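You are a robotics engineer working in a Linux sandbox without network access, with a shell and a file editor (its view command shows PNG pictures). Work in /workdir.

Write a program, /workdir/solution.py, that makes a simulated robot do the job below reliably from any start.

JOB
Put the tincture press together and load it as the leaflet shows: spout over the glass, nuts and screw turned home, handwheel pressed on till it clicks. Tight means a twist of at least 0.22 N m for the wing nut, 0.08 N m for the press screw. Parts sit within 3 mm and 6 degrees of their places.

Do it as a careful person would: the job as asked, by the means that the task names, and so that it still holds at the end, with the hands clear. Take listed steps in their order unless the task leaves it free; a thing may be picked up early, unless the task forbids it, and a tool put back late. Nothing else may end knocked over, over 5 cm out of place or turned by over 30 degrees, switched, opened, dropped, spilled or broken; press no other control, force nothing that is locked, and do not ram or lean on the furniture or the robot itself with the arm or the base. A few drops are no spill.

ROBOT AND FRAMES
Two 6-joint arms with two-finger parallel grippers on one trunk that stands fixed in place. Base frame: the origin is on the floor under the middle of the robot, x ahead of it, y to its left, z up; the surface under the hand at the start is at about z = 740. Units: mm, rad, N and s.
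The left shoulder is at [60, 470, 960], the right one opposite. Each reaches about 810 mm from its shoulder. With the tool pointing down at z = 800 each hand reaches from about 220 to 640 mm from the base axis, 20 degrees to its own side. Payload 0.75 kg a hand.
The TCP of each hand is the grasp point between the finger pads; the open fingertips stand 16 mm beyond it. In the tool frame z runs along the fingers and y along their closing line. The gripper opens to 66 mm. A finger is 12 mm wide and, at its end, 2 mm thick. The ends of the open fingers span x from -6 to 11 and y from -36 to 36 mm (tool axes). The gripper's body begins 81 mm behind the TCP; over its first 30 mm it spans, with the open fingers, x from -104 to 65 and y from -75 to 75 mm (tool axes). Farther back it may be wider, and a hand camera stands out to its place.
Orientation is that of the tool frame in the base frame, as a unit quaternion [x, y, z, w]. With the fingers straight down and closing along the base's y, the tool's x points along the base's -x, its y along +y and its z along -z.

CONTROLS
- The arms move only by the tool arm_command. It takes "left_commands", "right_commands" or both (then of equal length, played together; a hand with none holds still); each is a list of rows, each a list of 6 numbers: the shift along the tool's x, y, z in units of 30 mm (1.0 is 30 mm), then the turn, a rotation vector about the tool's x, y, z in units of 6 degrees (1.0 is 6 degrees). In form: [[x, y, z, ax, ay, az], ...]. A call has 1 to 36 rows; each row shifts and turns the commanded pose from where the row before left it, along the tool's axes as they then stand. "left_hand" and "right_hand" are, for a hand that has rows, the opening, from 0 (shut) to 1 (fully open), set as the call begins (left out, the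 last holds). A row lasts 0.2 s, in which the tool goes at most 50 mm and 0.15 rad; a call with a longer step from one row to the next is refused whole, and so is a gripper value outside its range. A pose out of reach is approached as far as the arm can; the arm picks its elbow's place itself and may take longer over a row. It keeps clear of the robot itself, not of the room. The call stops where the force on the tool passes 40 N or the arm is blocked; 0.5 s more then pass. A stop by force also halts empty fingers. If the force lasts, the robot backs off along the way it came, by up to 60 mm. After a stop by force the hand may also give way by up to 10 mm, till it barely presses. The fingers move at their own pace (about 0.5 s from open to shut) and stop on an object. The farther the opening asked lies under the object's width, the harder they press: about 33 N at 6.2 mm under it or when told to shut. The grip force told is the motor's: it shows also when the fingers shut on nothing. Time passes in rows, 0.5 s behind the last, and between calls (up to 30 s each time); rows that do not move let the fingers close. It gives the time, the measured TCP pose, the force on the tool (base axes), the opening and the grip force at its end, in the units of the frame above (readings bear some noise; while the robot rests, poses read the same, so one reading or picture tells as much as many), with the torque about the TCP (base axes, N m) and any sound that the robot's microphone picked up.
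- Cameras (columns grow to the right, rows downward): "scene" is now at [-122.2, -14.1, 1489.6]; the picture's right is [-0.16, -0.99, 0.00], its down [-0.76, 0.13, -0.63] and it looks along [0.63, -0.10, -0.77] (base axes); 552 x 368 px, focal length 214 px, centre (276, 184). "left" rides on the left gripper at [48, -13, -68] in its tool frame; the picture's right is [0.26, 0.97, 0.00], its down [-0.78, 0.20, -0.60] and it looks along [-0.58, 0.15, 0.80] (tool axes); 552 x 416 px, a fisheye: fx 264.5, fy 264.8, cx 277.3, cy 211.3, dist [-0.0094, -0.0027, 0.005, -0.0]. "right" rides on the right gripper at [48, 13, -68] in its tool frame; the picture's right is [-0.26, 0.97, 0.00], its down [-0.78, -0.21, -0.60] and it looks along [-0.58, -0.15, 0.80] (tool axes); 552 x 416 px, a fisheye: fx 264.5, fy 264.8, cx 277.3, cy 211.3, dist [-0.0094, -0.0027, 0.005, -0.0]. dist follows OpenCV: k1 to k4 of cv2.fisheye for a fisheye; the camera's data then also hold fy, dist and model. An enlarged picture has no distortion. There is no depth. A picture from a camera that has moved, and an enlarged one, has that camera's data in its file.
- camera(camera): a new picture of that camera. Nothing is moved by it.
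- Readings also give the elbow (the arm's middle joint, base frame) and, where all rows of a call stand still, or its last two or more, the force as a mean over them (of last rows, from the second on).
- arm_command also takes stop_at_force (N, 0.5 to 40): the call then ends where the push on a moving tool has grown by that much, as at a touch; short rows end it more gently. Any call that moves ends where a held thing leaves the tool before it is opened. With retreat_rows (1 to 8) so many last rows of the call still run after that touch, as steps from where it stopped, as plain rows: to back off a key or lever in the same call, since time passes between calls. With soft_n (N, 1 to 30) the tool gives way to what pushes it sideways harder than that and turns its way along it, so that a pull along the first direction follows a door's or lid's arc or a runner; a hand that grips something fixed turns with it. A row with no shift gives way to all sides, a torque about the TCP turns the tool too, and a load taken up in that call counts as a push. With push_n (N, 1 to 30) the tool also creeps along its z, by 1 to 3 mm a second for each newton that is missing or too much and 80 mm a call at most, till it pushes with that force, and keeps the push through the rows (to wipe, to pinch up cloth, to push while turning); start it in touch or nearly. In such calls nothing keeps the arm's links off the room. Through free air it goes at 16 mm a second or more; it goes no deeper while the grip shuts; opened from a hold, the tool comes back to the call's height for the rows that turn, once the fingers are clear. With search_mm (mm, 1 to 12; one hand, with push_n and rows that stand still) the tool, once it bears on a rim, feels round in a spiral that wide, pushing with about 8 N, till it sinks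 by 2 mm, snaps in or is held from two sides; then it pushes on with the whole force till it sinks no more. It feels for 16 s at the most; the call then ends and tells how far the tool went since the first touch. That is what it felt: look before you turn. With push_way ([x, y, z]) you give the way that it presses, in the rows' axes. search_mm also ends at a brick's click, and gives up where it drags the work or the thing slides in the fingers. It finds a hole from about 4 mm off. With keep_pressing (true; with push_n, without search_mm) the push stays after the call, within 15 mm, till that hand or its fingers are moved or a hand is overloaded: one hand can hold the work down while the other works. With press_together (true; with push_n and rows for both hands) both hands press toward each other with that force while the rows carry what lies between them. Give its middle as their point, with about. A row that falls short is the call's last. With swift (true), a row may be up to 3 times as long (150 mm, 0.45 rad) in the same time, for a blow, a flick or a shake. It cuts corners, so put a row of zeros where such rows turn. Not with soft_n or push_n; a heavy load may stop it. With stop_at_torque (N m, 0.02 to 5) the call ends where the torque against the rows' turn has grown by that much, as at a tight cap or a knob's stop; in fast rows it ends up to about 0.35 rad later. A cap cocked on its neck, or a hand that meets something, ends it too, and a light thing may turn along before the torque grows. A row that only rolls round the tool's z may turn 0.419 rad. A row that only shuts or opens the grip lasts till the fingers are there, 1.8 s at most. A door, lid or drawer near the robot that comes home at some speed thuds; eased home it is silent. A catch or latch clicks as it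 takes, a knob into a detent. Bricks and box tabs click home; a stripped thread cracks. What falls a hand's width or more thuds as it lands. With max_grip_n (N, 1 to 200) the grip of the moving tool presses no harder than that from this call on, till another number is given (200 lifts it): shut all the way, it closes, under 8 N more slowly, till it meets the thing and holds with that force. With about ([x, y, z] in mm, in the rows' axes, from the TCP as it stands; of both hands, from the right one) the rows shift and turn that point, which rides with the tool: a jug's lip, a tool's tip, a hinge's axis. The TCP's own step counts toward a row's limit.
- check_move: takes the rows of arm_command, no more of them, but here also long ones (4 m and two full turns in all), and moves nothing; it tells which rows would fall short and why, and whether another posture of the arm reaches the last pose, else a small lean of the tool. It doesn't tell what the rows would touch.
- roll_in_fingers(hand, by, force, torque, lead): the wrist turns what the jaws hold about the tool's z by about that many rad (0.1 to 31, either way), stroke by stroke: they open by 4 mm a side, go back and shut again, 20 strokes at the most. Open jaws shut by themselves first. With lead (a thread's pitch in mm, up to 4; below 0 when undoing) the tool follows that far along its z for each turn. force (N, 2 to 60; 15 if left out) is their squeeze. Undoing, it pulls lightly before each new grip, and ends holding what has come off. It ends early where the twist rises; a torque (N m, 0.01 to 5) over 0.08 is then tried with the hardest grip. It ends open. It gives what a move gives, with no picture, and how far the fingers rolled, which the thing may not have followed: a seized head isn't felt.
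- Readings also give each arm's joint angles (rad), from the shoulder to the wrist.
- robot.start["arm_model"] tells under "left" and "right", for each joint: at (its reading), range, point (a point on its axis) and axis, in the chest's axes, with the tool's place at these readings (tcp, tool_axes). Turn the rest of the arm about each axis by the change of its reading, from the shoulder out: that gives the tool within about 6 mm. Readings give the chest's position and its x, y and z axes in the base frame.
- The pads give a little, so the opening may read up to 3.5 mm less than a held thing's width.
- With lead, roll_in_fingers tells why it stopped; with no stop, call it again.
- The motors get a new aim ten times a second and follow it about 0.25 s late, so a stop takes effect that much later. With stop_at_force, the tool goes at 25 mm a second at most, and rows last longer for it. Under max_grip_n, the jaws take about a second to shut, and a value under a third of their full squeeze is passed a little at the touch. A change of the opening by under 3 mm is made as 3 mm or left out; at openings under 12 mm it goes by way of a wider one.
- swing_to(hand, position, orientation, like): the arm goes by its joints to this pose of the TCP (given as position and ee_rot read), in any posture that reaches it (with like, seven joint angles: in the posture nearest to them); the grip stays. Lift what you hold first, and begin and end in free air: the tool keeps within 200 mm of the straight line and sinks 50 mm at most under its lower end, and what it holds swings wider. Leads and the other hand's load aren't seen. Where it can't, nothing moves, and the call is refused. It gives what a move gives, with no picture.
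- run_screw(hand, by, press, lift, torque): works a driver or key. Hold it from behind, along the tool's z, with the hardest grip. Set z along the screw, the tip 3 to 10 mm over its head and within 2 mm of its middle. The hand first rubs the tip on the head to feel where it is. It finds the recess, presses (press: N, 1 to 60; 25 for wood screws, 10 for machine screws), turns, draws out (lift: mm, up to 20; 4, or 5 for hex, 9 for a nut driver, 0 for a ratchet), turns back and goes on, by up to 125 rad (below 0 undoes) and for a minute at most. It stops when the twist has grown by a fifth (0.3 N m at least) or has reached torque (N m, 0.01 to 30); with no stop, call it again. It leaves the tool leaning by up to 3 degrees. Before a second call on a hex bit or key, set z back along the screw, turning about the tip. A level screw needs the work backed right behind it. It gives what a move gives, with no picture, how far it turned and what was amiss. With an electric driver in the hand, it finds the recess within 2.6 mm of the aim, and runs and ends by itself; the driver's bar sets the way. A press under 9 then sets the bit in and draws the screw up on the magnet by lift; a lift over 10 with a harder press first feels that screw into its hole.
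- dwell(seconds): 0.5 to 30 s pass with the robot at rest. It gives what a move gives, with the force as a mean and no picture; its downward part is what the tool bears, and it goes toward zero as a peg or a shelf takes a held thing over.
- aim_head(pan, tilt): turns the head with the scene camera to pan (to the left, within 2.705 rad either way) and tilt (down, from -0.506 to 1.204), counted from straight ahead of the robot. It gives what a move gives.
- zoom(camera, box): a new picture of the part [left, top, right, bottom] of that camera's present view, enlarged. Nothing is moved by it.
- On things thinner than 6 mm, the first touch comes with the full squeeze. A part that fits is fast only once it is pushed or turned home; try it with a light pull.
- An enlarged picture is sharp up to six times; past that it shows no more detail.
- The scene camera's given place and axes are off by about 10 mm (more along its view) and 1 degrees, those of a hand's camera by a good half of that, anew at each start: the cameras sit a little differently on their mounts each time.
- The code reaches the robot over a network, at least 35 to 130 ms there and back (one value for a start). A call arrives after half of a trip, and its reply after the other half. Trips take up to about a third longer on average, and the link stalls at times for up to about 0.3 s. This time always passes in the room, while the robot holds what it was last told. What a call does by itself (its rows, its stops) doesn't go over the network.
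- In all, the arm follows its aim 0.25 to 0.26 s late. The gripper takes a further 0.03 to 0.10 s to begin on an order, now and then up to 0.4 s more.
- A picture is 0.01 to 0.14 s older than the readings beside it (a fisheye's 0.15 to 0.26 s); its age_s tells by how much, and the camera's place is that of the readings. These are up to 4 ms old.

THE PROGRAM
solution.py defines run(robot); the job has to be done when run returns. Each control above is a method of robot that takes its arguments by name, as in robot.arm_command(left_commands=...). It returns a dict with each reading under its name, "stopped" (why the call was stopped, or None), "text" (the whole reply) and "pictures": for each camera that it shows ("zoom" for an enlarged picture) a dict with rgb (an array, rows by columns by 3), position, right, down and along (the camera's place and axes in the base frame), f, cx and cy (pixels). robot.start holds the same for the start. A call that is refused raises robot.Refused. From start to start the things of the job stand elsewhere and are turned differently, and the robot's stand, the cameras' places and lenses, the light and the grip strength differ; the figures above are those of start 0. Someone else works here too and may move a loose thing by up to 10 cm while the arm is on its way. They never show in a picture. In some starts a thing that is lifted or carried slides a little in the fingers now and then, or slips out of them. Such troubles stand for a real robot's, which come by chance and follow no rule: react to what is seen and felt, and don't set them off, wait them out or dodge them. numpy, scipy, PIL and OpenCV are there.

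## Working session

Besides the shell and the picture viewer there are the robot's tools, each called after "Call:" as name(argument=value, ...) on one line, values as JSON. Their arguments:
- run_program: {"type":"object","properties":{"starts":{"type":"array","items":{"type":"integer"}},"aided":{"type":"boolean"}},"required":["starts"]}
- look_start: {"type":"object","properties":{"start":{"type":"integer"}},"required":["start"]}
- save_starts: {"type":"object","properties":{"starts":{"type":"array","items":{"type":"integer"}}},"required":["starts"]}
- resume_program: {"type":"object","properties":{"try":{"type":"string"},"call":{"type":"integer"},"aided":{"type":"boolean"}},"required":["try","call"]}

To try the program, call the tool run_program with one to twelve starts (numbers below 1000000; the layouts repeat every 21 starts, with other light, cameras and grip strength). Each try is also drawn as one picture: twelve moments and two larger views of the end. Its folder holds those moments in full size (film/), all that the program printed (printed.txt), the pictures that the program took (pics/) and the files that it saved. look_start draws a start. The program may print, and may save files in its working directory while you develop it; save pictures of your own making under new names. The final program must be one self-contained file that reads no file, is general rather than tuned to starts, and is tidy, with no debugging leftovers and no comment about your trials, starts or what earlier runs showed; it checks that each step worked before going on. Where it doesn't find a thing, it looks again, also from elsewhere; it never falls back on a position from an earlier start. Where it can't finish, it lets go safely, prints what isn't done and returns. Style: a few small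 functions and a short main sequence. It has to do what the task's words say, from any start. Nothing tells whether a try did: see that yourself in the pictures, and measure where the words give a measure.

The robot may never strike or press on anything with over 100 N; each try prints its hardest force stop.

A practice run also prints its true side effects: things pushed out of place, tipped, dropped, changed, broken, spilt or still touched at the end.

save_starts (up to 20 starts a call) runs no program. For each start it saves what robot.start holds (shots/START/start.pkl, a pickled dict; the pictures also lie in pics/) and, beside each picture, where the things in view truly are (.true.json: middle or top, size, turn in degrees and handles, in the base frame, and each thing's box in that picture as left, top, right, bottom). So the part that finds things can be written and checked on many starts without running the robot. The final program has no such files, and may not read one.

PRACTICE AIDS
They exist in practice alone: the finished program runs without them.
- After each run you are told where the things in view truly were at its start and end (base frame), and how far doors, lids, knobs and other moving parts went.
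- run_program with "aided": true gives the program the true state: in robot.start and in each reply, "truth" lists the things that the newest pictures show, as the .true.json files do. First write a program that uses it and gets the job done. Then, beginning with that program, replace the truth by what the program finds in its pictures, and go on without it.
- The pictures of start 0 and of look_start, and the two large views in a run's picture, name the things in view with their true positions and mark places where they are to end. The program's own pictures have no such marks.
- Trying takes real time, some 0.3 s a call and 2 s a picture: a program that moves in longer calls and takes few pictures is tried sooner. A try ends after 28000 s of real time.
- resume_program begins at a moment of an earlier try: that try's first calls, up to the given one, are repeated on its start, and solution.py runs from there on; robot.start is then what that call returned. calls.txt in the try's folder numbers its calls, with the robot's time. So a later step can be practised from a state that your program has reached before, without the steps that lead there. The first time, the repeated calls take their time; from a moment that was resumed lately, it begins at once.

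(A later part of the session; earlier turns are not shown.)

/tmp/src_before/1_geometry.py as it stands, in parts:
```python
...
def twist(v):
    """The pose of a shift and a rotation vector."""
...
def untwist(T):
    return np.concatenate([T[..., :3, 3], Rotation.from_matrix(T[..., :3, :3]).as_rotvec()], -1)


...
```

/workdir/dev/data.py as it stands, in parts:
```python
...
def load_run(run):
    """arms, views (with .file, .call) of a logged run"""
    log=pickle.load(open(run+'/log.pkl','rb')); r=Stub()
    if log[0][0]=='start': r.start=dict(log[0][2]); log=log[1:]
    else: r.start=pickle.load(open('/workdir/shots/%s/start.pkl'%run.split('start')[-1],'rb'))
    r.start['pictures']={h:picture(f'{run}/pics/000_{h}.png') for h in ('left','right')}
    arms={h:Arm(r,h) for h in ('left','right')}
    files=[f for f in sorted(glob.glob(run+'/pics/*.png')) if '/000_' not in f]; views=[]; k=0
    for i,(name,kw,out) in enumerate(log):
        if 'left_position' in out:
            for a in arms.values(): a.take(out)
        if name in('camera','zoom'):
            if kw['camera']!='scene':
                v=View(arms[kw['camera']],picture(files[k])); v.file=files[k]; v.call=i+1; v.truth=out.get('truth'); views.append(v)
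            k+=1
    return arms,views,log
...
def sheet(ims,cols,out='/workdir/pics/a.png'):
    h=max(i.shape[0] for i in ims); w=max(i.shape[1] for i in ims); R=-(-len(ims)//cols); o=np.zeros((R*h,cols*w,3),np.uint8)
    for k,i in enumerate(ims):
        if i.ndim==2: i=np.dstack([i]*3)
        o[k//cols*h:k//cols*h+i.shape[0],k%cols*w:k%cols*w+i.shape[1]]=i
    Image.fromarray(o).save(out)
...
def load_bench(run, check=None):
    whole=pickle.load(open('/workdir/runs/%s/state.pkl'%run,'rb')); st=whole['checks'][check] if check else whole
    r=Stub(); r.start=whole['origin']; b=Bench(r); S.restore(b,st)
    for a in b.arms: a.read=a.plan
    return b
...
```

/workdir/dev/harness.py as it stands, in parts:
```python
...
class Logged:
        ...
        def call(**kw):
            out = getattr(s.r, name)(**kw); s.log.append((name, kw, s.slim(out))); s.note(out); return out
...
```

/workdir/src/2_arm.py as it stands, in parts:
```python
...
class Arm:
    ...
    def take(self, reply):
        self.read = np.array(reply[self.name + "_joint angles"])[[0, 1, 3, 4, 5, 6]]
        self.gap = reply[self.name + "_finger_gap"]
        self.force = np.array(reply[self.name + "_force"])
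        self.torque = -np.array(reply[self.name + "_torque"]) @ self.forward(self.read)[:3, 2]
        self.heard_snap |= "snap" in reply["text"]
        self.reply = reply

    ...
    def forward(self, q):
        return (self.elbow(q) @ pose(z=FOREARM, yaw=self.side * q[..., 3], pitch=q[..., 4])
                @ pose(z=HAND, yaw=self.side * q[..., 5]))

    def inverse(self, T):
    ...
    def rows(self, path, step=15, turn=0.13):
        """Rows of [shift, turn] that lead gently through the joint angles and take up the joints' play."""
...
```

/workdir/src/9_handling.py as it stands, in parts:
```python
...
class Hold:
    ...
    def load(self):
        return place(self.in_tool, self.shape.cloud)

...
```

```bash
cd /workdir && wc runs/030_start*/notes.txt | head -4; grep -v -E "measure|^[0-9]+ (hand|depth|turn|more|at|off)" runs/030_start14/notes.txt | cut -c1-170 | head -70
```

```text
  271  2949 15479 runs/030_start0/notes.txt
  301  3294 16696 runs/030_start14/notes.txt
  134  1492  8195 runs/030_start2/notes.txt
  162  1710  9013 runs/030_start5/notes.txt
45 sight [89.2 85.9 90.5 89.7 89.9 86.5 90.6 89.2 87.2 88.5]
45 sight [89.4 85.9 90.5 89.7 89.9 86.5 91.1 89.2 87.1 88. ]
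45 sight [89.6 85.9 90.5 89.7 89.2 86.7 90.9 89.4 87.3 88. ]
72 CHECKPOINT surveyed
87 sight [81.5 92.4 88.  80.6 89.6 79.7]
87 CHECKPOINT step2
87 SITS glass [385.3   8.3   0.4   0. ] -8.3
87 plan glass left [268.4 582.8] goal [438.8 237.  748. ] cost 2+5+0 tilt 0.19
98 CHECKPOINT glass held
118 SITS glass [0.4 0.1 0.9 0. ] 0.1
118 CHECKPOINT glass on
118 CHECKPOINT step3
118 SITS pan [175.1  55.4   0.3  80.7] -55.4
118 plan pan left [422.9 495.2] goal [443.6 321.3 796.9] cost 3+5+0 tilt 0.00
127 CHECKPOINT pan held
142 SITS pan [0.9 0.1 0.6 0.3] -0.1
142 CHECKPOINT pan on
142 CHECKPOINT step4
142 SITS disc [232.8  60.2   0.2   0. ] -60.2
142 plan disc left [284.3 491.4] goal [443.3 321.2 800.4] cost 7+16+0 tilt 0.60
152 CHECKPOINT disc held
167 SITS disc [0.9 0.8 0.2 0. ] -0.8
167 CHECKPOINT disc on
167 CHECKPOINT step5
167 SITS sleeve [353.7  61.4   0.6   0. ] -61.4
167 plan sleeve left [402.3 672.7] goal [443.3 321.3 800.9] cost 0+3+0 tilt 0.01
176 CHECKPOINT sleeve held
189 SITS sleeve [2.5 0.3 0.2 0. ] -0.3
189 CHECKPOINT sleeve on
189 CHECKPOINT step6
189 SITS bundle [229.2  70.9   0.7   0. ] -70.9
189 plan bundle left [526.4 534.8] goal [443.2 321.4 846.3] cost 0+0+0 tilt 0.01
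198 CHECKPOINT bundle held
220 SITS bundle [2.7 2.2 0.5 0. ] 2.2
220 CHECKPOINT bundle on
220 CHECKPOINT step7
220 SITS plate [323.9 112.    0.1   0. ] -112.0
220 plan plate left [313.7  24.5] goal [443.6 321.5 850.1] cost 0+0+0 tilt 0.00
229 CHECKPOINT plate held
250 SITS plate [1.9 0.1 0.2 0. ] -0.1
250 CHECKPOINT plate on
250 CHECKPOINT step8
250 SITS crossbar [196.2 174.1   0.1  15. ] -174.1
250 plan crossbar left [538.3 149.6] goal [443.7 321.6 915.4] cost 7+0+0 tilt 0.00
261 CHECKPOINT crossbar held
275 SITS crossbar [0.1 0.2 0.3 0. ] 0.2
275 CHECKPOINT crossbar on
275 CHECKPOINT step9
275 SITS wing nut [432.3 175.6  90.1   0. ] -175.6
275 plan wing nut right [ 414.2 -104.7]  [318.3 -83.4 748.5] cost 1+0+70 tilt 0.00
293 plan wing nut left [320.9 -83.7]  [278. -30. 740.] cost 10+9+26 tilt 0.85
312 plan wing nut left [278.  -33.9] goal [368.4 325.6 939.1] cost 0+1+0 tilt 0.01
320 CHECKPOINT wing nut held
328 search [-0.3  0.2  2.6] [1.2 0.3 2.5] , tilt: [0.543, 0.887]
334 SITS wing nut [ 0.2 -2.4  0.3  0. ] 8.6
334 CHECKPOINT wing nut on
339 to go 8.303927428237557
366 SITS wing nut [0.4 2.1 0.2 0. ] 2.1
366 CHECKPOINT step10
366 SITS wing nut [365.2 180.5  90.2   0. ] -180.5
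366 plan wing nut right [463.9 -47.6]  [268.9  10.3 748.5] cost 8+4+70 tilt 0.30
384 SETBACK the wing nut is not where it was [None, None]
392 SITS wing nut [373.5 185.4  90.1   0. ] -185.4
392 plan wing nut left [272.1  20.4]  [270.   4. 740.] cost 9+10+26 tilt 0.70
398 SETBACK the fingers did not get round the wing nut [None, None]
403 SITS wing nut [373.7 185.7  90.1   0. ] -185.7
403 plan wing nut left [271.4  20.8]  [272.  28. 740.] cost 9+10+26 tilt 0.70
410 SETBACK the fingers did not get round the wing nut [None, None]
415 SITS wing nut [373.3 185.7  90.1   0. ] -185.7
415 plan wing nut left [271.9  20.8]  [284.  32. 740.] cost 9+10+26 tilt 0.70
```

```bash
cd /workdir && awk '$1>=320 && $1<=412' runs/030_start14/notes.txt | cut -c1-190
```

```text
320 hand wing nut 0.80 0.79 gap 36.9 [ 2.4 -0.2 -4.4  0.6  0.7 -1.1]
320 CHECKPOINT wing nut held
322 hand wing nut 0.72 0.72 gap 36.9 [ 2.4 -0.2 -4.7  0.9  0.9 -0.9]
323 measure base left 0.86 [ 0.4  0.  -0.5  0.1 -0.3  0.1] 
323 off [-0.   2.5 14.  -0.6  0.1 -0.1]
325 hand wing nut 0.76 0.74 gap 36.9 [ 2.4 -0.2 -4.6  0.9  1.  -1. ]
326 measure base left 0.84 [-0.3 -0.1  0.1  0.   0.1  0.1] 
326 off [-1.1  0.1 -0.7 -0.1 -0.   0.2]
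327 depth 11 [-0.5  0.3 13.6] [ 1.2 -0.2  2.3]
328 search [-0.3  0.2  2.6] [1.2 0.3 2.5] , tilt: [0.543, 0.887]
329 depth 5.5 [-0.3  0.5  5.7] [-4.6  2.  -1.4]
333 measure base left 0.86 [ 0.4 -0.  -0.1 -0.   0.1 -0.1] 
334 measure wing nut left 0.69 [ 0.7  0.5  2.9  0.4  0.1 -1.3] 
334 SITS wing nut [ 0.2 -2.4  0.3  0. ] 8.6
334 CHECKPOINT wing nut on
336 measure wing nut left 0.67 [ 0.2  0.1 -0.3  0.3  0.   0. ] 
338 measure wing nut left 0.61 [ 0.  -0.1 -0.   0.  -0.1 -0.2] 
339 at [ 0.   0.   0.8 -0.2 -0.2  0.4]
339 to go 8.303927428237557
340 turn 0 [0.1 0.6 6.7] roll 1.995 aim 2.004 [-1.5  1.4  3.4] tq 0.13 gap 38.8 t 789.3 
342 turn 1 [1.  1.1 3.2] roll 2.004 aim 2.004 [-0.3  0.9 -0.2] tq 0.05 gap 37.2 t 800.1 
344 turn 2 [1.1 1.1 2.6] roll 1.991 aim 2.004 [2.1 0.3 0.7] tq 0.11 gap 36.9 t 810.0 
346 turn 3 [0.7 0.9 1.3] roll 1.998 aim 2.004 [0.9 0.  0.5] tq 0.15 gap 36.6 t 823.6 
348 turn 4 [1.2 1.  0.1] roll 2.000 aim 2.004 [ 4.9 -0.8 -0.1] tq 0.11 gap 36.6 t 834.4 
350 turn 5 [ 1.   1.1 -0.8] roll 2.002 aim 2.004 [-0.8  1.1  0.3] tq 0.12 gap 36.6 t 845.6 
352 turn 6 [ 0.9  1.2 -1.1] roll 2.009 aim 2.004 [ 5.6 -1.3 -1. ] tq 0.11 gap 36.6 t 856.7 
354 turn 7 [ 1.1  0.7 -1.8] roll 2.009 aim 2.004 [-0.1  1.3 -0.2] tq 0.14 gap 36.6 t 867.9 
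356 turn 8 [ 0.1  0.7 -2.9] roll 2.005 aim 2.004 [ 1.2 -0.2 -2.4] tq 0.15 gap 36.6 t 880.3 
358 turn 9 [ 0.6  0.2 -2.9] roll -0.024 aim -0.024 [ 2.2 -0.8  1.3] tq -0.06 gap 36.3 t 887.0 stopped in row 12 (left hand): the torque grew by the amount asked; the commanded pose is now th
359 more [368.9 325.2 947.7] roll -0.005 aim 0.011 [ 3.2 -1.3  0.1] tq 0.09 gap 36.3 t 888.4 
360 more [368.9 325.2 947.7] roll 0.021 aim 0.046 [ 0.  -0.3 -0.5] tq 0.36 gap 36.6 t 889.8 
361 more [369.1 324.9 947. ] roll 0.049 aim 0.081 [ 0.7 -1.6  1.1] tq 0.56 gap 36.6 t 891.2 
365 measure base left 0.82 [-0.7 -0.6  0.4 -0.2 -0.  -0.6] 
366 measure wing nut left 0.77 [ 0.2 -0.3  2.1  0.2 -0.1 -3.5] 
366 SITS wing nut [0.4 2.1 0.2 0. ] 2.1
366 CHECKPOINT step10
366 SITS wing nut [365.2 180.5  90.2   0. ] -180.5
366 plan wing nut right [463.9 -47.6]  [268.9  10.3 748.5] cost 8+4+70 tilt 0.30
369 measure wing nut right 0.80 [-0.3 -0.4 -1.1 -0.2  0.7 -0.7] 
371 measure wing nut right 0.85 [ 0.3 -0.1  0.5 -0.3  0.1 -0.3] 
372 at [-1.7 -0.7 -0.9  0.2 -0.4  0.2]
375 hand wing nut 0.86 0.94 gap 10.8 [ 1.9  0.8  0.7 -1.4  1.7 -1.4]
377 hand wing nut 0.89 0.92 gap 10.8 [ 2.   1.   0.1 -1.7  2.8 -1.2]
380 depth -2.5 [1.  3.4 5. ] [-4.2 -8.8  8. ]
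384 measure wing nut right 0.31 [ 2.4 -0.2  8.8  0.  -9.5  6. ] 
384 SETBACK the wing nut is not where it was [None, None]
392 measure wing nut left 0.47 [ 0.8 -4.4  7.1  1.2  0.5  4.9] [44.5 41.4 37.5 33.3 31.6]
392 measure wing nut left 0.46 [ 0.4 -1.  -0.1  0.  -1.1  5.3] 
392 SITS wing nut [373.5 185.4  90.1   0. ] -185.4
392 plan wing nut left [272.1  20.4]  [270.   4. 740.] cost 9+10+26 tilt 0.70
395 measure wing nut left 0.46 [ 1.2 -1.3 -0.1  0.1 -0.9  4.5] 
397 measure wing nut left 0.51 [-0.4  1.   0.   0.3  0.4  2.5] 
398 at [ 3.5 -1.3 -4.4  0.1  0.3  0.3]
398 SETBACK the fingers did not get round the wing nut [None, None]
403 SITS wing nut [373.7 185.7  90.1   0. ] -185.7
403 plan wing nut left [271.4  20.8]  [272.  28. 740.] cost 9+10+26 tilt 0.70
406 measure wing nut left 0.57 [ 0.2 -1.3  0.3  0.2  0.1  2. ] 
409 measure wing nut left 0.50 [-0.6  1.5 -0.   0.3 -0.1  3. ] 
410 at [ 3.8  1.1 -3.8 -0.1  0.5  0.3]
410 SETBACK the fingers did not get round the wing nut [None, None]
```

```bash
cd /workdir && ls runs | tail -22 | tr '\n' ' '; for r in runs/02[0-9]_start14; do if grep -q "turn 8" $r/notes.txt 2>/dev/null; then echo $r; grep -E "turn|more|nut" $r/notes.txt | cut -c1-150 | tail -22; fi; done | head -60; cat dev/t14.py
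```

```text
015_start1 015_start14 015_start3 015_start6 016_start1 017_start14 018_start14 019_start14 020_start14 021_start14 022_start14 023_start14 024_start14 025_start14 026_start14 027_start14 028_start14 029_start14 030_start0 030_start14 030_start2 030_start5 runs/022_start14
386 turn 1 [-0.5  0.5  6. ] roll 2.702 aim 2.707 [1.9 0.1 0.1] tq 0.10 gap 15.8 t 809.0 
388 turn 2 [0.2 0.6 5. ] roll 2.702 aim 2.707 [ 0.2 -0.3 -0.2] tq 0.12 gap 15.8 t 816.9 
390 turn 3 [-0.8  0.6  4.2] roll 2.704 aim 2.707 [-1.4  0.9 -0.8] tq 0.12 gap 15.8 t 824.9 
392 turn 4 [-0.4  0.5  3.6] roll 2.704 aim 2.707 [ 3.7 -0.4  0.7] tq 0.10 gap 15.8 t 833.1 
394 turn 5 [0.4 0.4 2.3] roll 2.709 aim 2.707 [ 0.6 -0.3 -0.8] tq 0.11 gap 15.8 t 841.3 
396 turn 6 [0.1 0.6 1.4] roll 2.705 aim 2.707 [ 4.1 -1.6  0.1] tq 0.05 gap 15.8 t 849.6 
398 turn 7 [-0.5  0.7  0.8] roll 2.698 aim 2.707 [ 3.2 -0.7  0.3] tq 0.17 gap 15.8 t 857.7 
400 turn 8 [0.2 0.3 0.5] roll 2.704 aim 2.707 [ 5.2 -1.1  0.3] tq 0.08 gap 15.8 t 865.7 
402 turn 9 [ 1.   0.2 -0.1] roll 2.707 aim 2.707 [ 5.8 -1.2  0.3] tq 0.10 gap 14.9 t 873.7 
404 turn 10 [-0.6  2.5 -0.6] roll 1.332 aim 1.334 [0.3 0.9 0.6] tq -0.11 gap 14.9 t 880.8 stopped in row 11 (left hand): the torque grew by the amount
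405 more [-0.7  2.2 -0.6] roll 1.349 aim 1.374 [ 0.7 -1.   1.8] tq 0.28 gap 14.9 t 882.1 
406 more [-0.9  1.8 -0.6] roll 1.386 aim 1.414 [-0.3 -0.2  1.5] tq 0.35 gap 15.2 t 883.5 
407 more [-0.9  1.8 -0.6] roll 1.421 aim 1.454 [ 2.8 -3.   3.7] tq 0.40 gap 15.2 t 884.9 
408 more [-0.8  1.8 -0.9] roll 1.463 aim 1.494 [ 3.2 -1.9  2.8] tq 0.45 gap 15.2 t 886.3 
409 more [-0.6  2.2 -0.9] roll 1.503 aim 1.534 [ 0.7 -1.6  1. ] tq 0.56 gap 15.5 t 887.7 
410 more [-0.9  1.6 -0.9] roll 1.538 aim 1.574 [ 0.3 -1.4 -1.3] tq 0.55 gap 15.5 t 889.0 
411 more [-0.8  1.8 -0.9] roll 1.571 aim 1.614 [ 0.2 -2.1 -0.7] tq 0.56 gap 15.5 t 890.4 
412 more [-0.9  1.8 -0.6] roll 1.613 aim 1.654 [ 0.5 -1.1 -3.2] tq 0.64 gap 15.8 t 891.8 
413 more [-0.9  1.8 -0.6] roll 1.653 aim 1.694 [-2.2 -1.2 -3.2] tq 0.62 gap 15.8 t 893.2 
414 more [-0.5  1.6 -0.6] roll 1.693 aim 1.734 [-0.9 -0.5 -1.6] tq 0.62 gap 16.1 t 894.6 
415 more [-1.   1.6 -0.6] roll 1.731 aim 1.774 [-2.3  0.6  0.7] tq 0.71 gap 16.1 t 896.0 
416 more [-0.6  1.5 -0.6] roll 1.777 aim 1.814 [ 2.4 -3.6  1.7] tq 0.74 gap 16.1 t 897.3 
runs/025_start14
513 CHECKPOINT wing nut9
514 turn 9 [ 2.6  3.8 -0.5] roll 2.005 aim 2.012 [ 5.1 -0.1  0.2] tq 0.12 gap 14.9 t 1146.6 
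515 CHECKPOINT wing nut10
516 turn 10 [ 3.2  4.5 -1.5] roll 2.005 aim 2.012 [ 2.8  1.4 -0.4] tq 0.15 gap 14.9 t 1156.8 
517 CHECKPOINT wing nut11
518 turn 11 [ 3.7  5.3 -1.5] roll 2.007 aim 2.012 [10.4 -0.9  0. ] tq 0.17 gap 14.9 t 1167.3 
519 CHECKPOINT wing nut12
520 turn 12 [ 3.1  5.6 -1.5] roll 2.005 aim 2.012 [ 2.8  1.1 -1.1] tq 0.23 gap 14.9 t 1178.7 
521 CHECKPOINT wing nut13
522 turn 13 [-2.8 -1.  -1.5] roll -1.037 aim -1.029 [-1.2  0.6  0.3] tq -0.19 gap 14.9 t 1183.4 stopped in row 4 (left hand): the torque grew by the a
522 CHECKPOINT wing nut stop
523 more [515.4 316.8 949.1] roll -1.018 aim -0.994 [ 2.8 -1.1  2.4] tq 0.18 gap 14.9 t 1184.8 
524 more [515.4 316.8 949.1] roll -0.983 aim -0.959 [ 0.9 -0.8  0.6] tq 0.26 gap 14.9 t 1186.2 
525 more [515.7 317.7 949.1] roll -0.951 aim -0.924 [-1.9 -0.2 -0.1] tq 0.39 gap 15.2 t 1187.6 
526 more [515.7 317.7 949.1] roll -0.922 aim -0.889 [-3.2 -0.3 -0.5] tq 0.38 gap 15.2 t 1189.0 
527 more [515.3 317.9 949.1] roll -0.883 aim -0.854 [-4.2  0.   0.3] tq 0.45 gap 15.2 t 1190.3 
528 more [515.6 317.8 949.4] roll -0.853 aim -0.819 [-3.  -0.4 -0.3] tq 0.47 gap 15.5 t 1191.7 
529 more [515.6 317.9 949.4] roll -0.812 aim -0.784 [ 1.1 -2.7  1.2] tq 0.48 gap 15.5 t 1193.1 
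530 more [516.1 318.2 949.3] roll -0.784 aim -0.749 [-0.9 -0.9 -0.6] tq 0.52 gap 15.8 t 1194.5 
535 locate wing nut 0.68 [ 2.  -0.1  1.5]
535 CHECKPOINT wing nut home
    bring(b, part); turn_home(b, part)
runs/026_start14
570 turn 0 [ 0.2  0.  16.6] roll 2.005 aim 2.027 [ 1.5 -1.   6.6] tq 0.07 gap 20.8 t 1266.3 
572 turn 1 [-0.3 -0.8 13.3] roll 2.002 aim 2.027 [ 0.1 -1.1  6.1] tq 0.09 gap 20.8 t 1278.3 
574 turn 2 [-0.4 -0.4  8.8] roll 2.004 aim 2.027 [-0.1 -0.4  1.9] tq 0.11 gap 20.8 t 1290.6 
576 turn 3 [0.2 0.1 6.7] roll 2.005 aim 2.027 [-1.8 -0.7  1.8] tq 0.05 gap 20.8 t 1303.0 
578 turn 4 [-0.7 -0.9  4.5] roll 2.004 aim 2.027 [-2.3  0.3  0.3] tq 0.09 gap 20.8 t 1315.8 
580 turn 5 [ 0.2 -0.4  2.8] roll 2.005 aim 2.027 [ 1.4 -1.6  4.7] tq 0.08 gap 20.8 t 1327.3 
582 turn 6 [ 0.3  0.  -0.1] roll 2.011 aim 2.027 [-2.4  1.  -0.5] tq 0.07 gap 20.8 t 1338.5 
584 turn 7 [ 0.1 -0.8 -2.4] roll 2.009 aim 2.027 [-4.1  0.8  0.1] tq 0.06 gap 20.8 t 1352.9 
586 turn 8 [-0.2 -0.2 -4.5] roll 2.005 aim 2.027 [-1.9  0.   0.6] tq 0.08 gap 20.8 t 1365.6 
588 turn 9 [ 0.2 -0.3 -6.8] roll 2.014 aim 2.027 [-1.1  0.5  2.5] tq 0.07 gap 20.8 t 1378.8 
590 turn 10 [ 0.4 -0.4 -8.5] roll -0.304 aim -0.281 [ 0.  -0.3  1.8] tq -0.21 gap 19.5 t 1386.0 stopped in row 9 (left hand): the torque grew by the a
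591 more [444.2 322.4 970.1] roll -0.286 aim -0.246 [ 0.6 -1.6  1.8] tq 0.33 gap 19.5 t 1387.4 
from data import *
import sys
run=sys.argv[1]; n=int(sys.argv[2]); fs=sorted(glob.glob(f'/workdir/runs/{run}/pics/*.png'))[-n:]
sheet([cv2.resize(np.array(Image.open(f).convert('RGB')),None,fx=.6,fy=.6,interpolation=cv2.INTER_AREA) for f in fs],4); print([f.split('/')[-1] for f in fs])
```

```bash
cd /workdir/dev && cat > pv.py <<'E'
# pv.py run call... : the pictures taken at (or just before) those calls
from data import *
run='/workdir/runs/'+sys.argv[1]
log=pickle.load(open(run+'/log.pkl','rb'))
first=int(open(run+'/notes.txt').read().split()[0]) if 0 else 0
files=[f for f in sorted(glob.glob(run+'/pics/*.png')) if '/000_' not in f]
calls=[i for i,(n,kw,o) in enumerate(log) if n in('camera','zoom')]
st=pickle.load(open(run+'/state.pkl','rb')); off=st['call']-(len(log)-1)
ims=[]; size=int(os.environ.get('H',360))
for c in map(int,sys.argv[2:]):
    k=max(j for j,i in enumerate(calls) if i+off<=c); im=np.array(Image.open(files[k]).convert('RGB'))
    im=(255*(im/255)**float(os.environ.get('G',.8))).astype(np.uint8)
    im=cv2.resize(im,None,fx=size/im.shape[0],fy=size/im.shape[0],interpolation=cv2.INTER_AREA); cv2.putText(im,str(calls[k]+off),(4,16),0,.55,(255,255,0),1); ims.append(im)
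sheet(ims,int(os.environ.get('C',3)))
E
rm -f ../pics/a.png; python3 pv.py 030_start14 334 338 366 384 392 397; cat ../runs/030_start14/printed.txt | tail -5; ls ../runs/030_start14
```

```text
<run_path>.Setback: the fingers did not get round the wing nut
real 909 6 setbacks
calls.txt
film
film.png
log.pkl
notes.txt
pics
printed.txt
solution.py
state.pkl
```

View /workdir/pics/a.png

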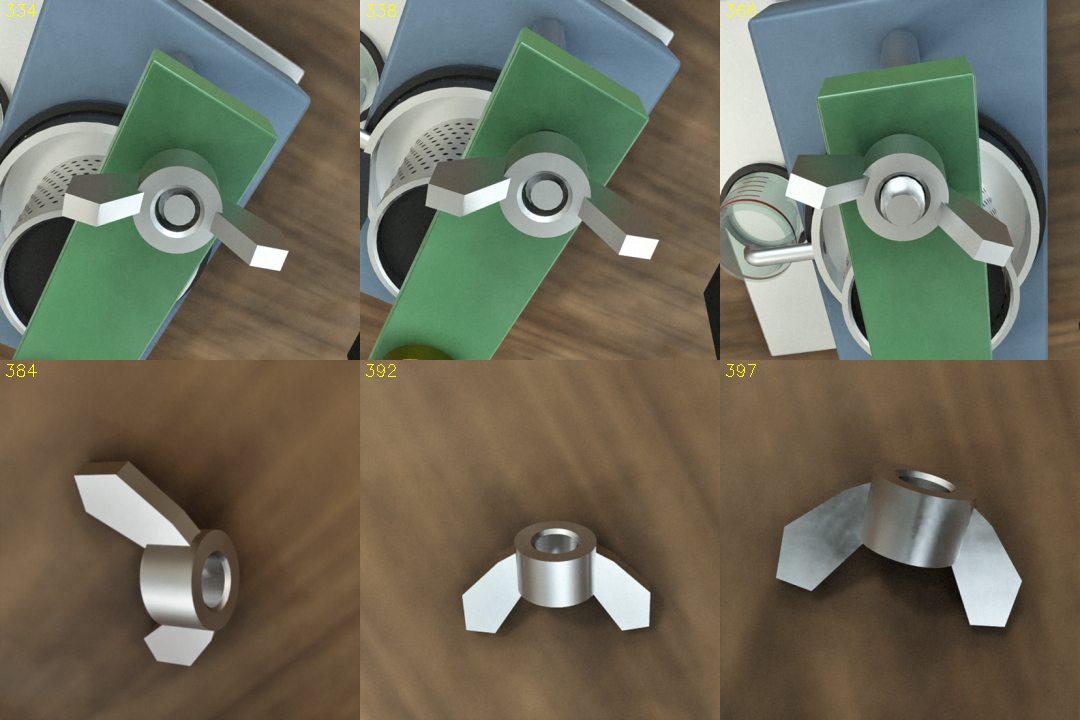

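```bash
cd /workdir && cat > nn.sh <<'E'
#!/bin/bash
# nn.sh run [from to] : outline of the notes, or all of them between two calls
f=/workdir/runs/$1/notes.txt
if [ -z "$2" ]; then grep -E "^[0-9]+ (plan|SETBACK|SLID|slid|post|search|CHECKPOINT step)|Error" $f | grep -v "CHECK" | cut -c1-${W:-130}; else awk -v a=$2 -v b=$3 '$1>=a && $1<=b' $f | grep -v CHECKPOINT | cut -c1-${W:-150}; fi
E
chmod +x nn.sh; ./nn.sh 030_start0; echo; ./nn.sh 030_start2;  echo; ./nn.sh 030_start5
```

```text
70 slide 142+15 right [-360.   -55.2] [298.8 -48.3] turn 75 short [-49.9] holder [45.8 57.2 54.8 55.5 80.6]
70 plan pan left [391.   87.9] goal [380. 156. 740.] cost 0+0+0 tilt 0.00
90 plan crossbar right [ 334.9 -156.5] goal [ 330. -224.  740.] cost 0+0+0 tilt 0.00
94 SETBACK the crossbar is not where it was [None, None]
107 slide 122+15 right [-360.   -55.2] [298.8 -48.3] turn 75 short [-49.9] holder [45.8 57.2 54.8 55.5 80.6]
107 plan crossbar right [306.9 -83.6] goal [ 316. -210.  740.] cost 0+0+0 tilt 0.01
124 plan wing nut right [ 450.4 -101.6] goal [ 292. -278.  740.] cost 10+9+0 tilt 0.85
146 SETBACK the wing nut is not where it was [None, None]
159 slide 72+15 right [-360.   -55.2] [298.8 -48.3] turn 75 short [-49.9] holder [45.8 57.2 54.8 55.5 80.6]
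159 plan wing nut left [379.4 -20.8] goal [528. 126. 740.] cost 15+10+0 tilt 0.70
187 post 13.6
189 slid 13.6 [16.   7.5 -2.1] [ 30.4 -15.4   0.2] None
198 SLID [-37.5  11.3   1.4  -0.1  -0.2  -2.7] [-33.3]
213 plan glass left [323.  360.7] goal [347.8 -10.4 748. ] cost 3+5+0 tilt 0.20
243 plan pan left [379.  156.7] goal [327.2 -92.6 796.3] cost 8+11+0 tilt 0.60
270 plan disc left [268.4 124.1] goal [327.4 -92.3 800.3] cost 7+16+0 tilt 0.60
295 plan sleeve left [328.2 260.5] goal [327.2 -92.1 800.8] cost 5+11+0 tilt 0.38
320 plan bundle left [413.4 358.4] goal [327.3 -91.8 846.4] cost 7+10+0 tilt 0.60
349 plan plate right [ 375.6 -338.2] goal [327.2 -91.9 850.2] cost 1+0+0 tilt 0.00
374 search [ 2.3  0.3 -0.8] [2.5 3.5 3.6] , tilt: [-0.166, 0.885]
380 plan crossbar right [ 313.3 -210.4] goal [327.5 -93.2 915.3] cost 10+0+0 tilt 0.02
391 SETBACK the right arm was stopped: stopped in row 5 (right hand): the held thing left the tool; the commanded pose is now the 
430 SETBACK the crossbar cannot be found [None, None]
469 SETBACK the crossbar cannot be found [None, None]
508 SETBACK the crossbar cannot be found [None, None]
549 SETBACK the crossbar cannot be found [None, None]
588 SETBACK the crossbar cannot be found [None, None]

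72 slide 206+10 right [-307.9  122.5] [359.   49.9] turn -92 short [-16.5] holder [ 29.6  44.3  81.4 127.5 127.9]
72 plan glass left [357.8  20.6] goal [312. 200. 740.] cost 0+0+0 tilt 0.01
92 plan plate left [411.8 186.5] goal [528. 230. 740.] cost 0+0+0 tilt 0.00
122 post 13.6
123 slid 13.9 [-12.1  -9.9   1.8] [0. 0. 0.] stopped in row 21 (right hand): the arm was blocked; the commanded pose is now the me
134 SLID [188.1 -99.6   0.3   0.1   0.   71. ] [152.1]
134 slide 166+7 right [-248.8  158.5] [355.9  56. ] turn -81 short [-11.4] holder [  8.   30.3  91.5 108.3 115.9]
142 post 13.6
143 slid 13.9 [-4.4 -1.9  2.2] [0. 0. 0.] stopped in row 21 (right hand): the arm was blocked; the commanded pose is now the measu
153 SLID [ 130.1  -58.2    0.3   -0.    -0.1 -114.8] [132.1]
153 slide 233+7 left [-181.7 -121.4] [ 369.3 -139.1] turn 49 short [-36.9] holder [41.7 47.  55.  63.7 67.5]
153 plan wing nut right [ 359.1 -125.9]  [300.8 -94.5 748.5] cost 0+0+44 tilt 0.00
177 SETBACK the wing nut is not where it was [None, None]
190 slide 233+7 left [-181.7 -121.4] [ 369.3 -139.1] turn 49 short [-36.9] holder [41.7 47.  55.  63.7 67.5]
190 plan wing nut left [300.5 -81.1] goal [308.  88. 740.] cost 9+10+0 tilt 0.70
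198 SETBACK the fingers did not get round the wing nut [None, None]
203 slide 233+7 left [-181.7 -121.4] [ 369.3 -139.1] turn 49 short [-36.9] holder [41.7 47.  55.  63.7 67.5]
203 plan wing nut left [297.3 -82.3] goal [320.  82. 740.] cost 10+10+0 tilt 0.70
211 SETBACK the fingers did not get round the wing nut [None, None]
216 slide 233+7 left [-181.7 -121.4] [ 369.3 -139.1] turn 49 short [-36.9] holder [41.7 47.  55.  63.7 67.5]
216 plan wing nut left [297.4 -82.2] goal [308.  70. 740.] cost 10+10+0 tilt 0.70
223 SETBACK the fingers did not get round the wing nut [None, None]
228 slide 233+7 left [-181.7 -121.4] [ 369.3 -139.1] turn 49 short [-36.9] holder [41.7 47.  55.  63.7 67.5]
228 plan wing nut left [297.2 -82.3] goal [308.  76. 740.] cost 10+10+0 tilt 0.70
235 SETBACK the fingers did not get round the wing nut [None, None]
240 slide 233+7 left [-181.7 -121.4] [ 369.3 -139.1] turn 49 short [-36.9] holder [41.7 47.  55.  63.7 67.5]
240 plan wing nut left [297.3 -82.3] goal [296.  70. 740.] cost 9+10+0 tilt 0.70
249 SETBACK the fingers did not get round the wing nut [None, None]

72 slide 99+9 left [-258.8  -63.4] [313.1 -91.5] turn 73 short [-26.3] holder [ 91.8 107.8 128.5 136.7 154.8]
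72 plan plate right [286.  -25.3] goal [ 444. -286.  740.] cost 0+0+0 tilt 0.01
91 plan wing nut right [ 303.8 -113.1] goal [ 450. -358.  740.] cost 8+10+0 tilt 0.70
119 post 13.6
121 slid 13.6 [13.3 12.2  0.4] [60.9 23.3  0.3] None
131 SLID [ 49.8  12.4   0.2  -0.1   0.4 -11. ] [4.8]
131 slide 31+7 left [-77.9 -22.6] [295.  -86.9] turn 15 short [-31.2] holder [140.1 143.7 148.3 153.9 160.7]
138 post 13.6
139 slid 13.6 [11.6 15.8 -1.5] [56.9 19.5 -1.4] None
149 SLID [47.4  8.3 -0.6  0.   0.1 -7.6] [-0.8]
164 plan glass left [307.2 400.7]  [246.  68. 740.] cost 2+3+34 tilt 0.19
183 plan glass right [244.9  68.2] goal [ 337.2 -135.7  748. ] cost 3+5+0 tilt 0.01
208 plan pan left [351.5 121.5] goal [347.7 -53.5 795.3] cost 0+5+0 tilt 0.00
229 SETBACK the base is not where it was [None, None]
271 plan pan left [359.6 102. ] goal [380.1 120.3 798.2] cost 10+7+0 tilt 0.44
275 SETBACK the pan is not where it was [None, None]
317 SETBACK the pan cannot be found [None, None]
356 SETBACK the pan cannot be found [None, None]
397 SETBACK the pan cannot be found [None, None]
439 SETBACK the pan cannot be found [None, None]
```

```bash
cd /workdir/dev && cat > lg.py <<'E'
# lg.py run from to : the calls in between
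from data import *
run='/workdir/runs/'+sys.argv[1]
log=pickle.load(open(run+'/log.pkl','rb')); st=pickle.load(open(run+'/state.pkl','rb')); off=st['call']-(len(log)-1)
for i,(n,kw,o) in enumerate(log):
    if int(sys.argv[2])<=i+off<=int(sys.argv[3]) and n not in('zoom','camera','start'):
        h='left' if 'left_commands' in kw else 'right'; rows=np.array(kw.get(h+'_commands',[[0]*6]))
        heard=[l for l in o['text'].splitlines() if 'heard' in l]
        print(i+off,h[0],len(rows),'path %.0f'%(30*norm(rows[:,:3],axis=1).sum()),{k:v for k,v in kw.items() if 'commands' not in k} or '','t',o['time'],np.array(o[h+'_position']),np.array(o[h+'_force']),o[h+'_finger_gap'],np.array(o[h+'_joint angles'])[[0,1,3,4,5,6]] if os.environ.get('Q') else '',(o['stopped'] or '')[:int(os.environ.get('W',90))],*heard)
E
Q=1 python3 lg.py 030_start5 117 124;  Q=1 python3 lg.py 030_start5 136 141; Q=1 W=300 python3 lg.py 030_start2 120 125;  Q=1 python3 lg.py 030_start5 215 231; cd ..; ./nn.sh 030_start5 208 232
```

```text
118 l 7 path 45  t 354.5 [487.2 -12.1 883. ] [ 1.9 -1.2  3.1] 59.8 [ 0.96  0.76  1.15 -0.58  0.7  -2.11] 
119 l 3 path 0 {'max_grip_n': 200, 'left_hand': 0.0} t 356.1 [486.9 -11.7 882.5] [-1.7  5.8  1.3] 13.6 [ 0.96  0.76  1.15 -0.58  0.7  -2.11] 
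120 l 36 path 260  t 363.9 [311.6 -40.6 878. ] [11.6 11.9  0.7] 13.6 [ 1.3   0.64  1.39 -0.77  0.89 -1.59] 
121 l 8 path 44  t 366.1 [277.3 -51.  877.5] [13.3 12.2  0.4] 13.6 [ 1.38  0.65  1.37 -0.76  0.95 -1.52] 
122 l 10 path 80  t 368.7 [277.3 -50.1 877.9] [-4.2 12.7  3.9] 13.6 [ 1.38  0.65  1.36 -0.75  0.96 -1.52] 
123 l 3 path 0 {'max_grip_n': 200, 'left_hand': 0.9090909090909091} t 370.3 [278.9 -52.9 880.1] [-1.9  8.3  0.1] 59.8 [ 1.37  0.65  1.36 -0.76  0.95 -1.52] 
124 l 8 path 58  t 372.6 [279.6 -54.2 926.7] [ 1.6 -7.5 -3.1] 59.8 [ 1.37  0.59  1.3  -0.71  1.04 -1.62] 
137 l 7 path 45  t 418.3 [295.5 -52.7 880.3] [0.6 0.1 2.9] 59.8 [ 1.31  0.72  1.16 -0.54  1.11  1.53] 
138 l 3 path 0 {'max_grip_n': 200, 'left_hand': 0.0} t 419.9 [295.3 -52.6 879.2] [-0.1 -5.   6.6] 13.6 [ 1.31  0.72  1.16 -0.54  1.11  1.53] 
139 l 17 path 97  t 423.9 [265.9 -57.6 878.5] [11.6 15.8 -1.5] 13.6 [ 1.38  0.77  1.09 -0.56  1.23  1.67] 
140 l 9 path 75  t 426.4 [265.9 -57.  878.6] [-3.3  8.1  4. ] 13.6 [ 1.38  0.77  1.09 -0.56  1.24  1.67] 
141 l 3 path 0 {'max_grip_n': 200, 'left_hand': 0.9090909090909091} t 428.0 [269.  -57.9 878.7] [-3.  10.6  0.4] 59.5 [ 1.37  0.77  1.08 -0.55  1.23  1.67] 
121 r 7 path 45  t 374.2 [578.8 -54.1 877.1] [1.5 0.4 3.2] 59.8 [ 0.7   0.8   1.08 -0.17  0.6  -2.88] 
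122 r 3 path 0 {'max_grip_n': 200, 'right_hand': 0.0} t 375.8 [580.2 -55.4 875.8] [-1.7 -2.3  3.8] 13.6 [ 0.7   0.8   1.09 -0.18  0.59 -2.86] 
123 r 36 path 265  t 380.4 [519.5 -71.9 875. ] [-12.1  -9.9   1.8] 13.9 [ 0.79  0.63  1.4  -0.46  0.54 -2.44] stopped in row 21 (right hand): the arm was blocked; the commanded pose is now the measured one
124 r 4 path 0  t 381.8 [519.5 -71.9 875. ] [-13.1 -11.7   2. ] 13.9 [ 0.79  0.63  1.4  -0.46  0.54 -2.44] 
125 r 3 path 0 {'max_grip_n': 200, 'right_hand': 0.9090909090909091} t 383.2 [521.3 -70.1 876.9] [-7.1 -5.6  0.2] 60.5 [ 0.79  0.63  1.4  -0.46  0.53 -2.45] 
216 l 10 path 54  t 628.1 [398.9 119.3 780.7] [-1.7  0.7  1.4] 23.8 [ 0.81  0.68  1.52 -0.01  0.89  2.56] 
218 l 5 path 22  t 630.2 [398.4 120.2 764. ] [ 0.7 -1.   2.6] 23.8 [0.8  0.71 1.53 0.   0.85 2.59] 
219 l 3 path 0 {'max_grip_n': 200, 'left_hand': 0.0} t 631.7 [398.7 120.3 763.7] [ 1.6 -2.6  5.7] 3.1 [0.8  0.71 1.53 0.   0.85 2.59] 
220 l 10 path 64  t 634.3 [399.  120.2 806.6] [ 0.3 -1.5 -4.7] 3.1 [0.8  0.63 1.51 0.   0.95 2.59] 
222 l 36 path 290  t 643.2 [366.9  16.7 996.5] [-3.2  6.4 -2.8] 3.1 [ 0.98  0.73  0.67 -0.01  1.7  -0.91] 
223 l 18 path 198  t 647.4 [347.3 -19.  835.7] [-0.9  1.7  0.5] 3.1 [ 1.04  0.86  0.97 -0.01  1.26 -2.2 ] 
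226 l 8 path 24  t 650.6 [349.1 -14.5 827. ] [-2.3  2.1  1. ] 3.1 [ 1.04  0.86  0.99 -0.02  1.24 -2.21] 
227 l 12 path 61  t 653.6 [349.5 -16.8 829.2] [ 1.2 -2.4  0.8] 3.1 [ 1.04  0.85  1.   -0.01  1.22 -2.21] 
230 l 36 path 161  t 662.3 [392.9  69.9 865.9] [  9.7 -16.1   0.1] 15.7 [ 0.88  0.58  1.38 -0.    1.04  1.73] 
231 l 11 path 97  t 665.2 [406.3  95.8 840.2] [0.7 3.7 3.8] 17.1 [ 0.84  0.57  1.49 -0.05  0.91  2.49] stopped in row 11 (left hand): the force on the tool passed its limit at 50 N (the reading
208 measure glass right 0.81 [-0.4  0.2  0.4 -0.2 -0.2 -0. ] 
208 SITS glass [0.2 0.3 0.2 0. ] 0.3
208 SITS pan [175.   53.6   0.1  71.8] -53.6
208 plan pan left [351.5 121.5] goal [347.7 -53.5 795.3] cost 0+5+0 tilt 0.00
212 measure pan left 0.85 [ 0.9 -0.8 -1.  -0.  -0.   0.9] 
215 measure pan left 0.80 [-0.  -0.4 -0.2 -0.   0.1 -2.4] 
217 measure pan left 0.83 [-0.1  0.2  0.3 -0.1  0.1  2. ] 
218 at [-0.2  0.8  0.8 -0.4 -0.  -0.2]
221 hand pan 0.67 0.66 gap 3.1 [ 0.1 -0.4 -0.1  0.2 -0.4 -0.2]
224 hand pan 0.87 0.86 gap 3.1 [-0.1 -0.2  0.2  0.1 -0.3 -0.5]
225 measure base left 0.59 [0.3 2.5 1.7 0.3 0.  0.3] 
225 off [-1.8 -2.8  7.5 -0.1  0.5  0.4]
228 hand pan 0.85 0.89 gap 3.1 [-0.3 -0.5 -0.2  0.3 -0.1 -0.7]
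229 measure base left 0.55 [-0.3  0.6  0.9 -0.1  0.   0.3] 
229 SETBACK the base is not where it was [None, None]
```

```bash
cd /workdir/dev && cat > t31.py <<'E'
from data import *
def jac(a,q):
    T=a.forward(q); J=[]
    for k in range(6):
        d=np.zeros(6); d[k]=1e-4; T2=a.forward(q+d); J.append(np.r_[(T2-T)[:3,3]/1e-4/1000, T[:3,:3]@untwist(inv(T)@T2)[3:]/1e-4])
    return np.array(J)
for run,calls in (('030_start5',(120,121,139)),('030_start0',(188,189)),('030_start2',(123,143))):
    log=pickle.load(open('/workdir/runs/%s/log.pkl'%run,'rb')); b=load_bench(run)
    for c in calls:
        n,kw,o=log[c]; h='left' if 'left_commands' in kw else 'right'; a=b.arms[h=='right']
        k=c-1
        while h+'_hand' not in log[k][1]: k-=1
        a.take(log[k-1][2]); T=a.forward(a.read); T0=T.copy()
        for j in range(k+1,c+1):
            rows=np.array(log[j][1][h+'_commands'])*np.repeat([30,np.radians(6)],3)
            if log[j][2]['stopped']: rows=rows[:21]
            for r in rows: T=T@twist(r)
        a.take(o); aim=a.inverse(T); tau=jac(a,a.read)@np.r_[o[h+'_force'],o[h+'_torque']]
        print(run,c,h,'moved',(a.forward(a.read)-T0)[:3,3],'lag',(a.forward(a.read)-T)[:3,3],'dq',(a.read-aim).round(3).tolist(),'tau',tau,'kp',(tau/(a.read-aim)).round(0),o['time']-log[c-1][2]['time'])
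print(log[123][2]['text'][:600])
E
python3 t31.py
```

```text
030_start5 120 left moved [-175.36  -28.17   -5.53] lag [55.3  28.41 -7.76] dq [-0.102, 0.01, 0.012, -0.019, 0.01, -0.001] tau [-8.91  0.07  1.96 -1.24  2.57  0.13] kp [  88.    7.  166.   65.  259. -109.] 7.7999999999999545
030_start5 121 left moved [-210.01  -38.98   -5.83] lag [64.1  26.74 -6.95] dq [-0.114, 0.01, 0.012, -0.025, 0.012, 0.007] tau [-9.56  0.29  2.29 -1.38  2.74  0.14] kp [ 84.  30. 195.  56. 233.  20.] 2.2000000000000455
030_start5 139 left moved [-29.62  -5.73  -1.33] lag [58.28 21.36 -5.78] dq [-0.098, 0.012, 0.008, -0.036, 0.006, 0.002] tau [-9.27  1.44  3.38 -1.98  2.68  0.12] kp [ 95. 120. 449.  56. 431.  53.] 4.0
030_start0 188 right moved [-208.96  -63.65    0.4 ] lag [ 31.71 -22.78 -11.02] dq [-0.074, 0.03, 0.0, -0.038, 0.003, 0.023] tau [-4.58 -0.66 -4.67 -1.6  -0.31  0.06] kp [    62.    -22. -35705.     42.    -91.      3.] 7.800000000000011
030_start0 189 right moved [-334.28  -75.96    0.2 ] lag [ 32.16 -14.9   -9.29] dq [-0.074, 0.029, 0.007, -0.042, 0.006, 0.021] tau [-4.68  0.02 -2.86 -1.67  0.14  0.01] kp [  63.    1. -394.   39.   23.    1.] 4.2999999999999545
030_start2 123 right moved [-59.57 -17.55  -2.17] lag [ 65.57 -65.22 -14.86] dq [-0.152, 0.029, -0.008, 0.003, 0.001, -0.024] tau [0.32 0.07 3.7  0.55 2.01 0.11] kp [  -2.    2. -472.  174. 1947.   -5.] 4.599999999999966
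030_start2 143 right moved [-48.23   1.77  -2.69] lag [ 62.55 -67.28 -17.35] dq [-0.148, 0.014, 0.027, -0.027, 0.005, -0.005] tau [ 0.86 -0.94  0.46  0.39  0.54  0.15] kp [ -6. -65.  17. -14. 111. -29.] 4.600000000000023
time: 380.4
left_position: [270.7, 469.2, 1084.3]
left_ee_rot: [-0.054, 0.998, -0.022, -0.026]
left_force: [0.7, -1.1, -0.3]
left_torque: [-0.02, 0.05, 0.07]
left_finger_gap: 46.6
left_grasp_force: 0.0
left_joint angles: [-0.04, -0.452, 0.0, 1.93, 0.047, 1.716, 0.073]
left_elbow: [-18.0, 466.8, 1256.0]
right_position: [519.5, -71.9, 875.0]
right_ee_rot: [0.927, 0.195, 0.314, -0.063]
right_force: [-12.1, -9.9, 1.8]
right_torque: [0.25, 0.04, 0.05]
right_finger_gap: 13.9
right_grasp_force: 29.0
right_joint angles: [0.789, 0.63, 0.0, 1.401, -0.459, 0.538, -2.442]
right_elbow: [219.1, -310.1, 1166
```

```bash
cd /workdir/dev && python3 lg.py 030_start0 384 396; cd ..; ./nn.sh 030_start0 380 412; ./nn.sh 030_start0 136 158; cd dev; rm -f ../pics/a.png; python3 pv.py 030_start5 225 229 && cp ../pics/a.png /tmp/b1.png && python3 pv.py 030_start0 390 398 146 && python3 -c "
from data import *
sheet([np.array(Image.open(f)) for f in ('/tmp/b1.png','/workdir/pics/a.png')],1)"
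```

```text
385 r 9 path 26  t 907.2 [ 314.6 -214.   786. ] [0.6 0.8 1.8] 54.2  
387 r 6 path 29  t 909.3 [ 316.  -214.4  760.2] [-0.4  0.3  2.9] 54.2  
388 r 3 path 0 {'max_grip_n': 200, 'right_hand': 0.0} t 910.6 [ 315.7 -214.3  760. ] [-0.3  0.7  7.9] 29.4  
389 r 10 path 60  t 913.2 [ 315.7 -216.2  802.5] [ 1.  -1.4 -7.4] 29.4  
391 r 12 path 297  t 915.9 [ 312.  -214.6  944. ] [0.1 0.  1. ] 0.0  stopped in row 5 (right hand): the held thing left the tool; the commanded pose is now the
392 l 3 path 0 {'max_grip_n': 200, 'left_hand': 1.0} t 917.0 [ 278.5  471.5 1083.4] [-0.2 -0.4 -1. ] 65.8  
393 r 4 path 0  t 918.4 [ 312.  -214.7  943.9] [0.  2.1 1.1] 0.0  
394 r 3 path 0 {'max_grip_n': 200, 'right_hand': 0.12121212121212122} t 919.8 [ 312.8 -214.3  943.7] [3.1 3.2 0.9] 8.0  
395 r 7 path 55  t 921.7 [ 311.3 -215.5  992.2] [ 1.4  0.5 -4.2] 8.0  
396 r 3 path 0 {'max_grip_n': 200, 'right_hand': 1.0} t 923.3 [ 312.2 -215.2  995.4] [-0.9  0.  -2. ] 65.5  
380 measure plate right 0.84 [ 1.4 -0.4  1.   0.1  0.1  0. ] 
380 SITS plate [1.5 0.1 0.3 0. ] 0.1
380 SITS crossbar [119.2 173.6   0.8   0.1] -173.6
380 plan crossbar right [ 313.3 -210.4] goal [327.5 -93.2 915.3] cost 10+0+0 tilt 0.02
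384 measure crossbar right 0.82 [ 0.5  1.  -0.7 -0.1  0.  -0. ] 
386 measure crossbar right 0.85 [-0.  -0.2 -0.2 -0.2 -0.1  0.1] 
387 at [-0.4  1.5  0.9 -0.2 -0.3  0. ]
390 hand crossbar 0.82 0.83 gap 29.4 [-0.3  0.  -0.9  0.   0.2  0.2]
391 SETBACK the right arm was stopped: stopped in row 5 (right hand): the held thing left the tool; the commanded pose is now the measured one [None, 
398 measure crossbar right 0.20 [  2.1 -22.7   0.1  -0.    0.   -0.5] 
404 measure crossbar right 0.20 [  1.9 -17.3  -0.5  -0.    0.   -1.3] 
406 measure crossbar right 0.15 [24.1 -9.4  0.9 -0.   0.  -8.3] 
136 hand wing nut 0.50 0.56 gap 38.8 [-9.7  0.7 -5.5  1.7 -0.1 -2. ]
138 hand wing nut 0.06 0.34 gap 38.8 [ 2.7  0.   8.4  0.6 17.1 -1.7]
142 depth -2.5 [1.  1.4 3.9] [-1.3  0.  13.6]
146 measure wing nut right 0.16 [ -0.4 -12.4  -0.2  -0.    0.    7.6] 
146 SETBACK the wing nut is not where it was [None, None]
153 measure wing nut right 0.41 [ -1.3 -18.8   4.2  10.7 125.6 127.2] [40.7 31.1 29.7 27.5 27.5]
```

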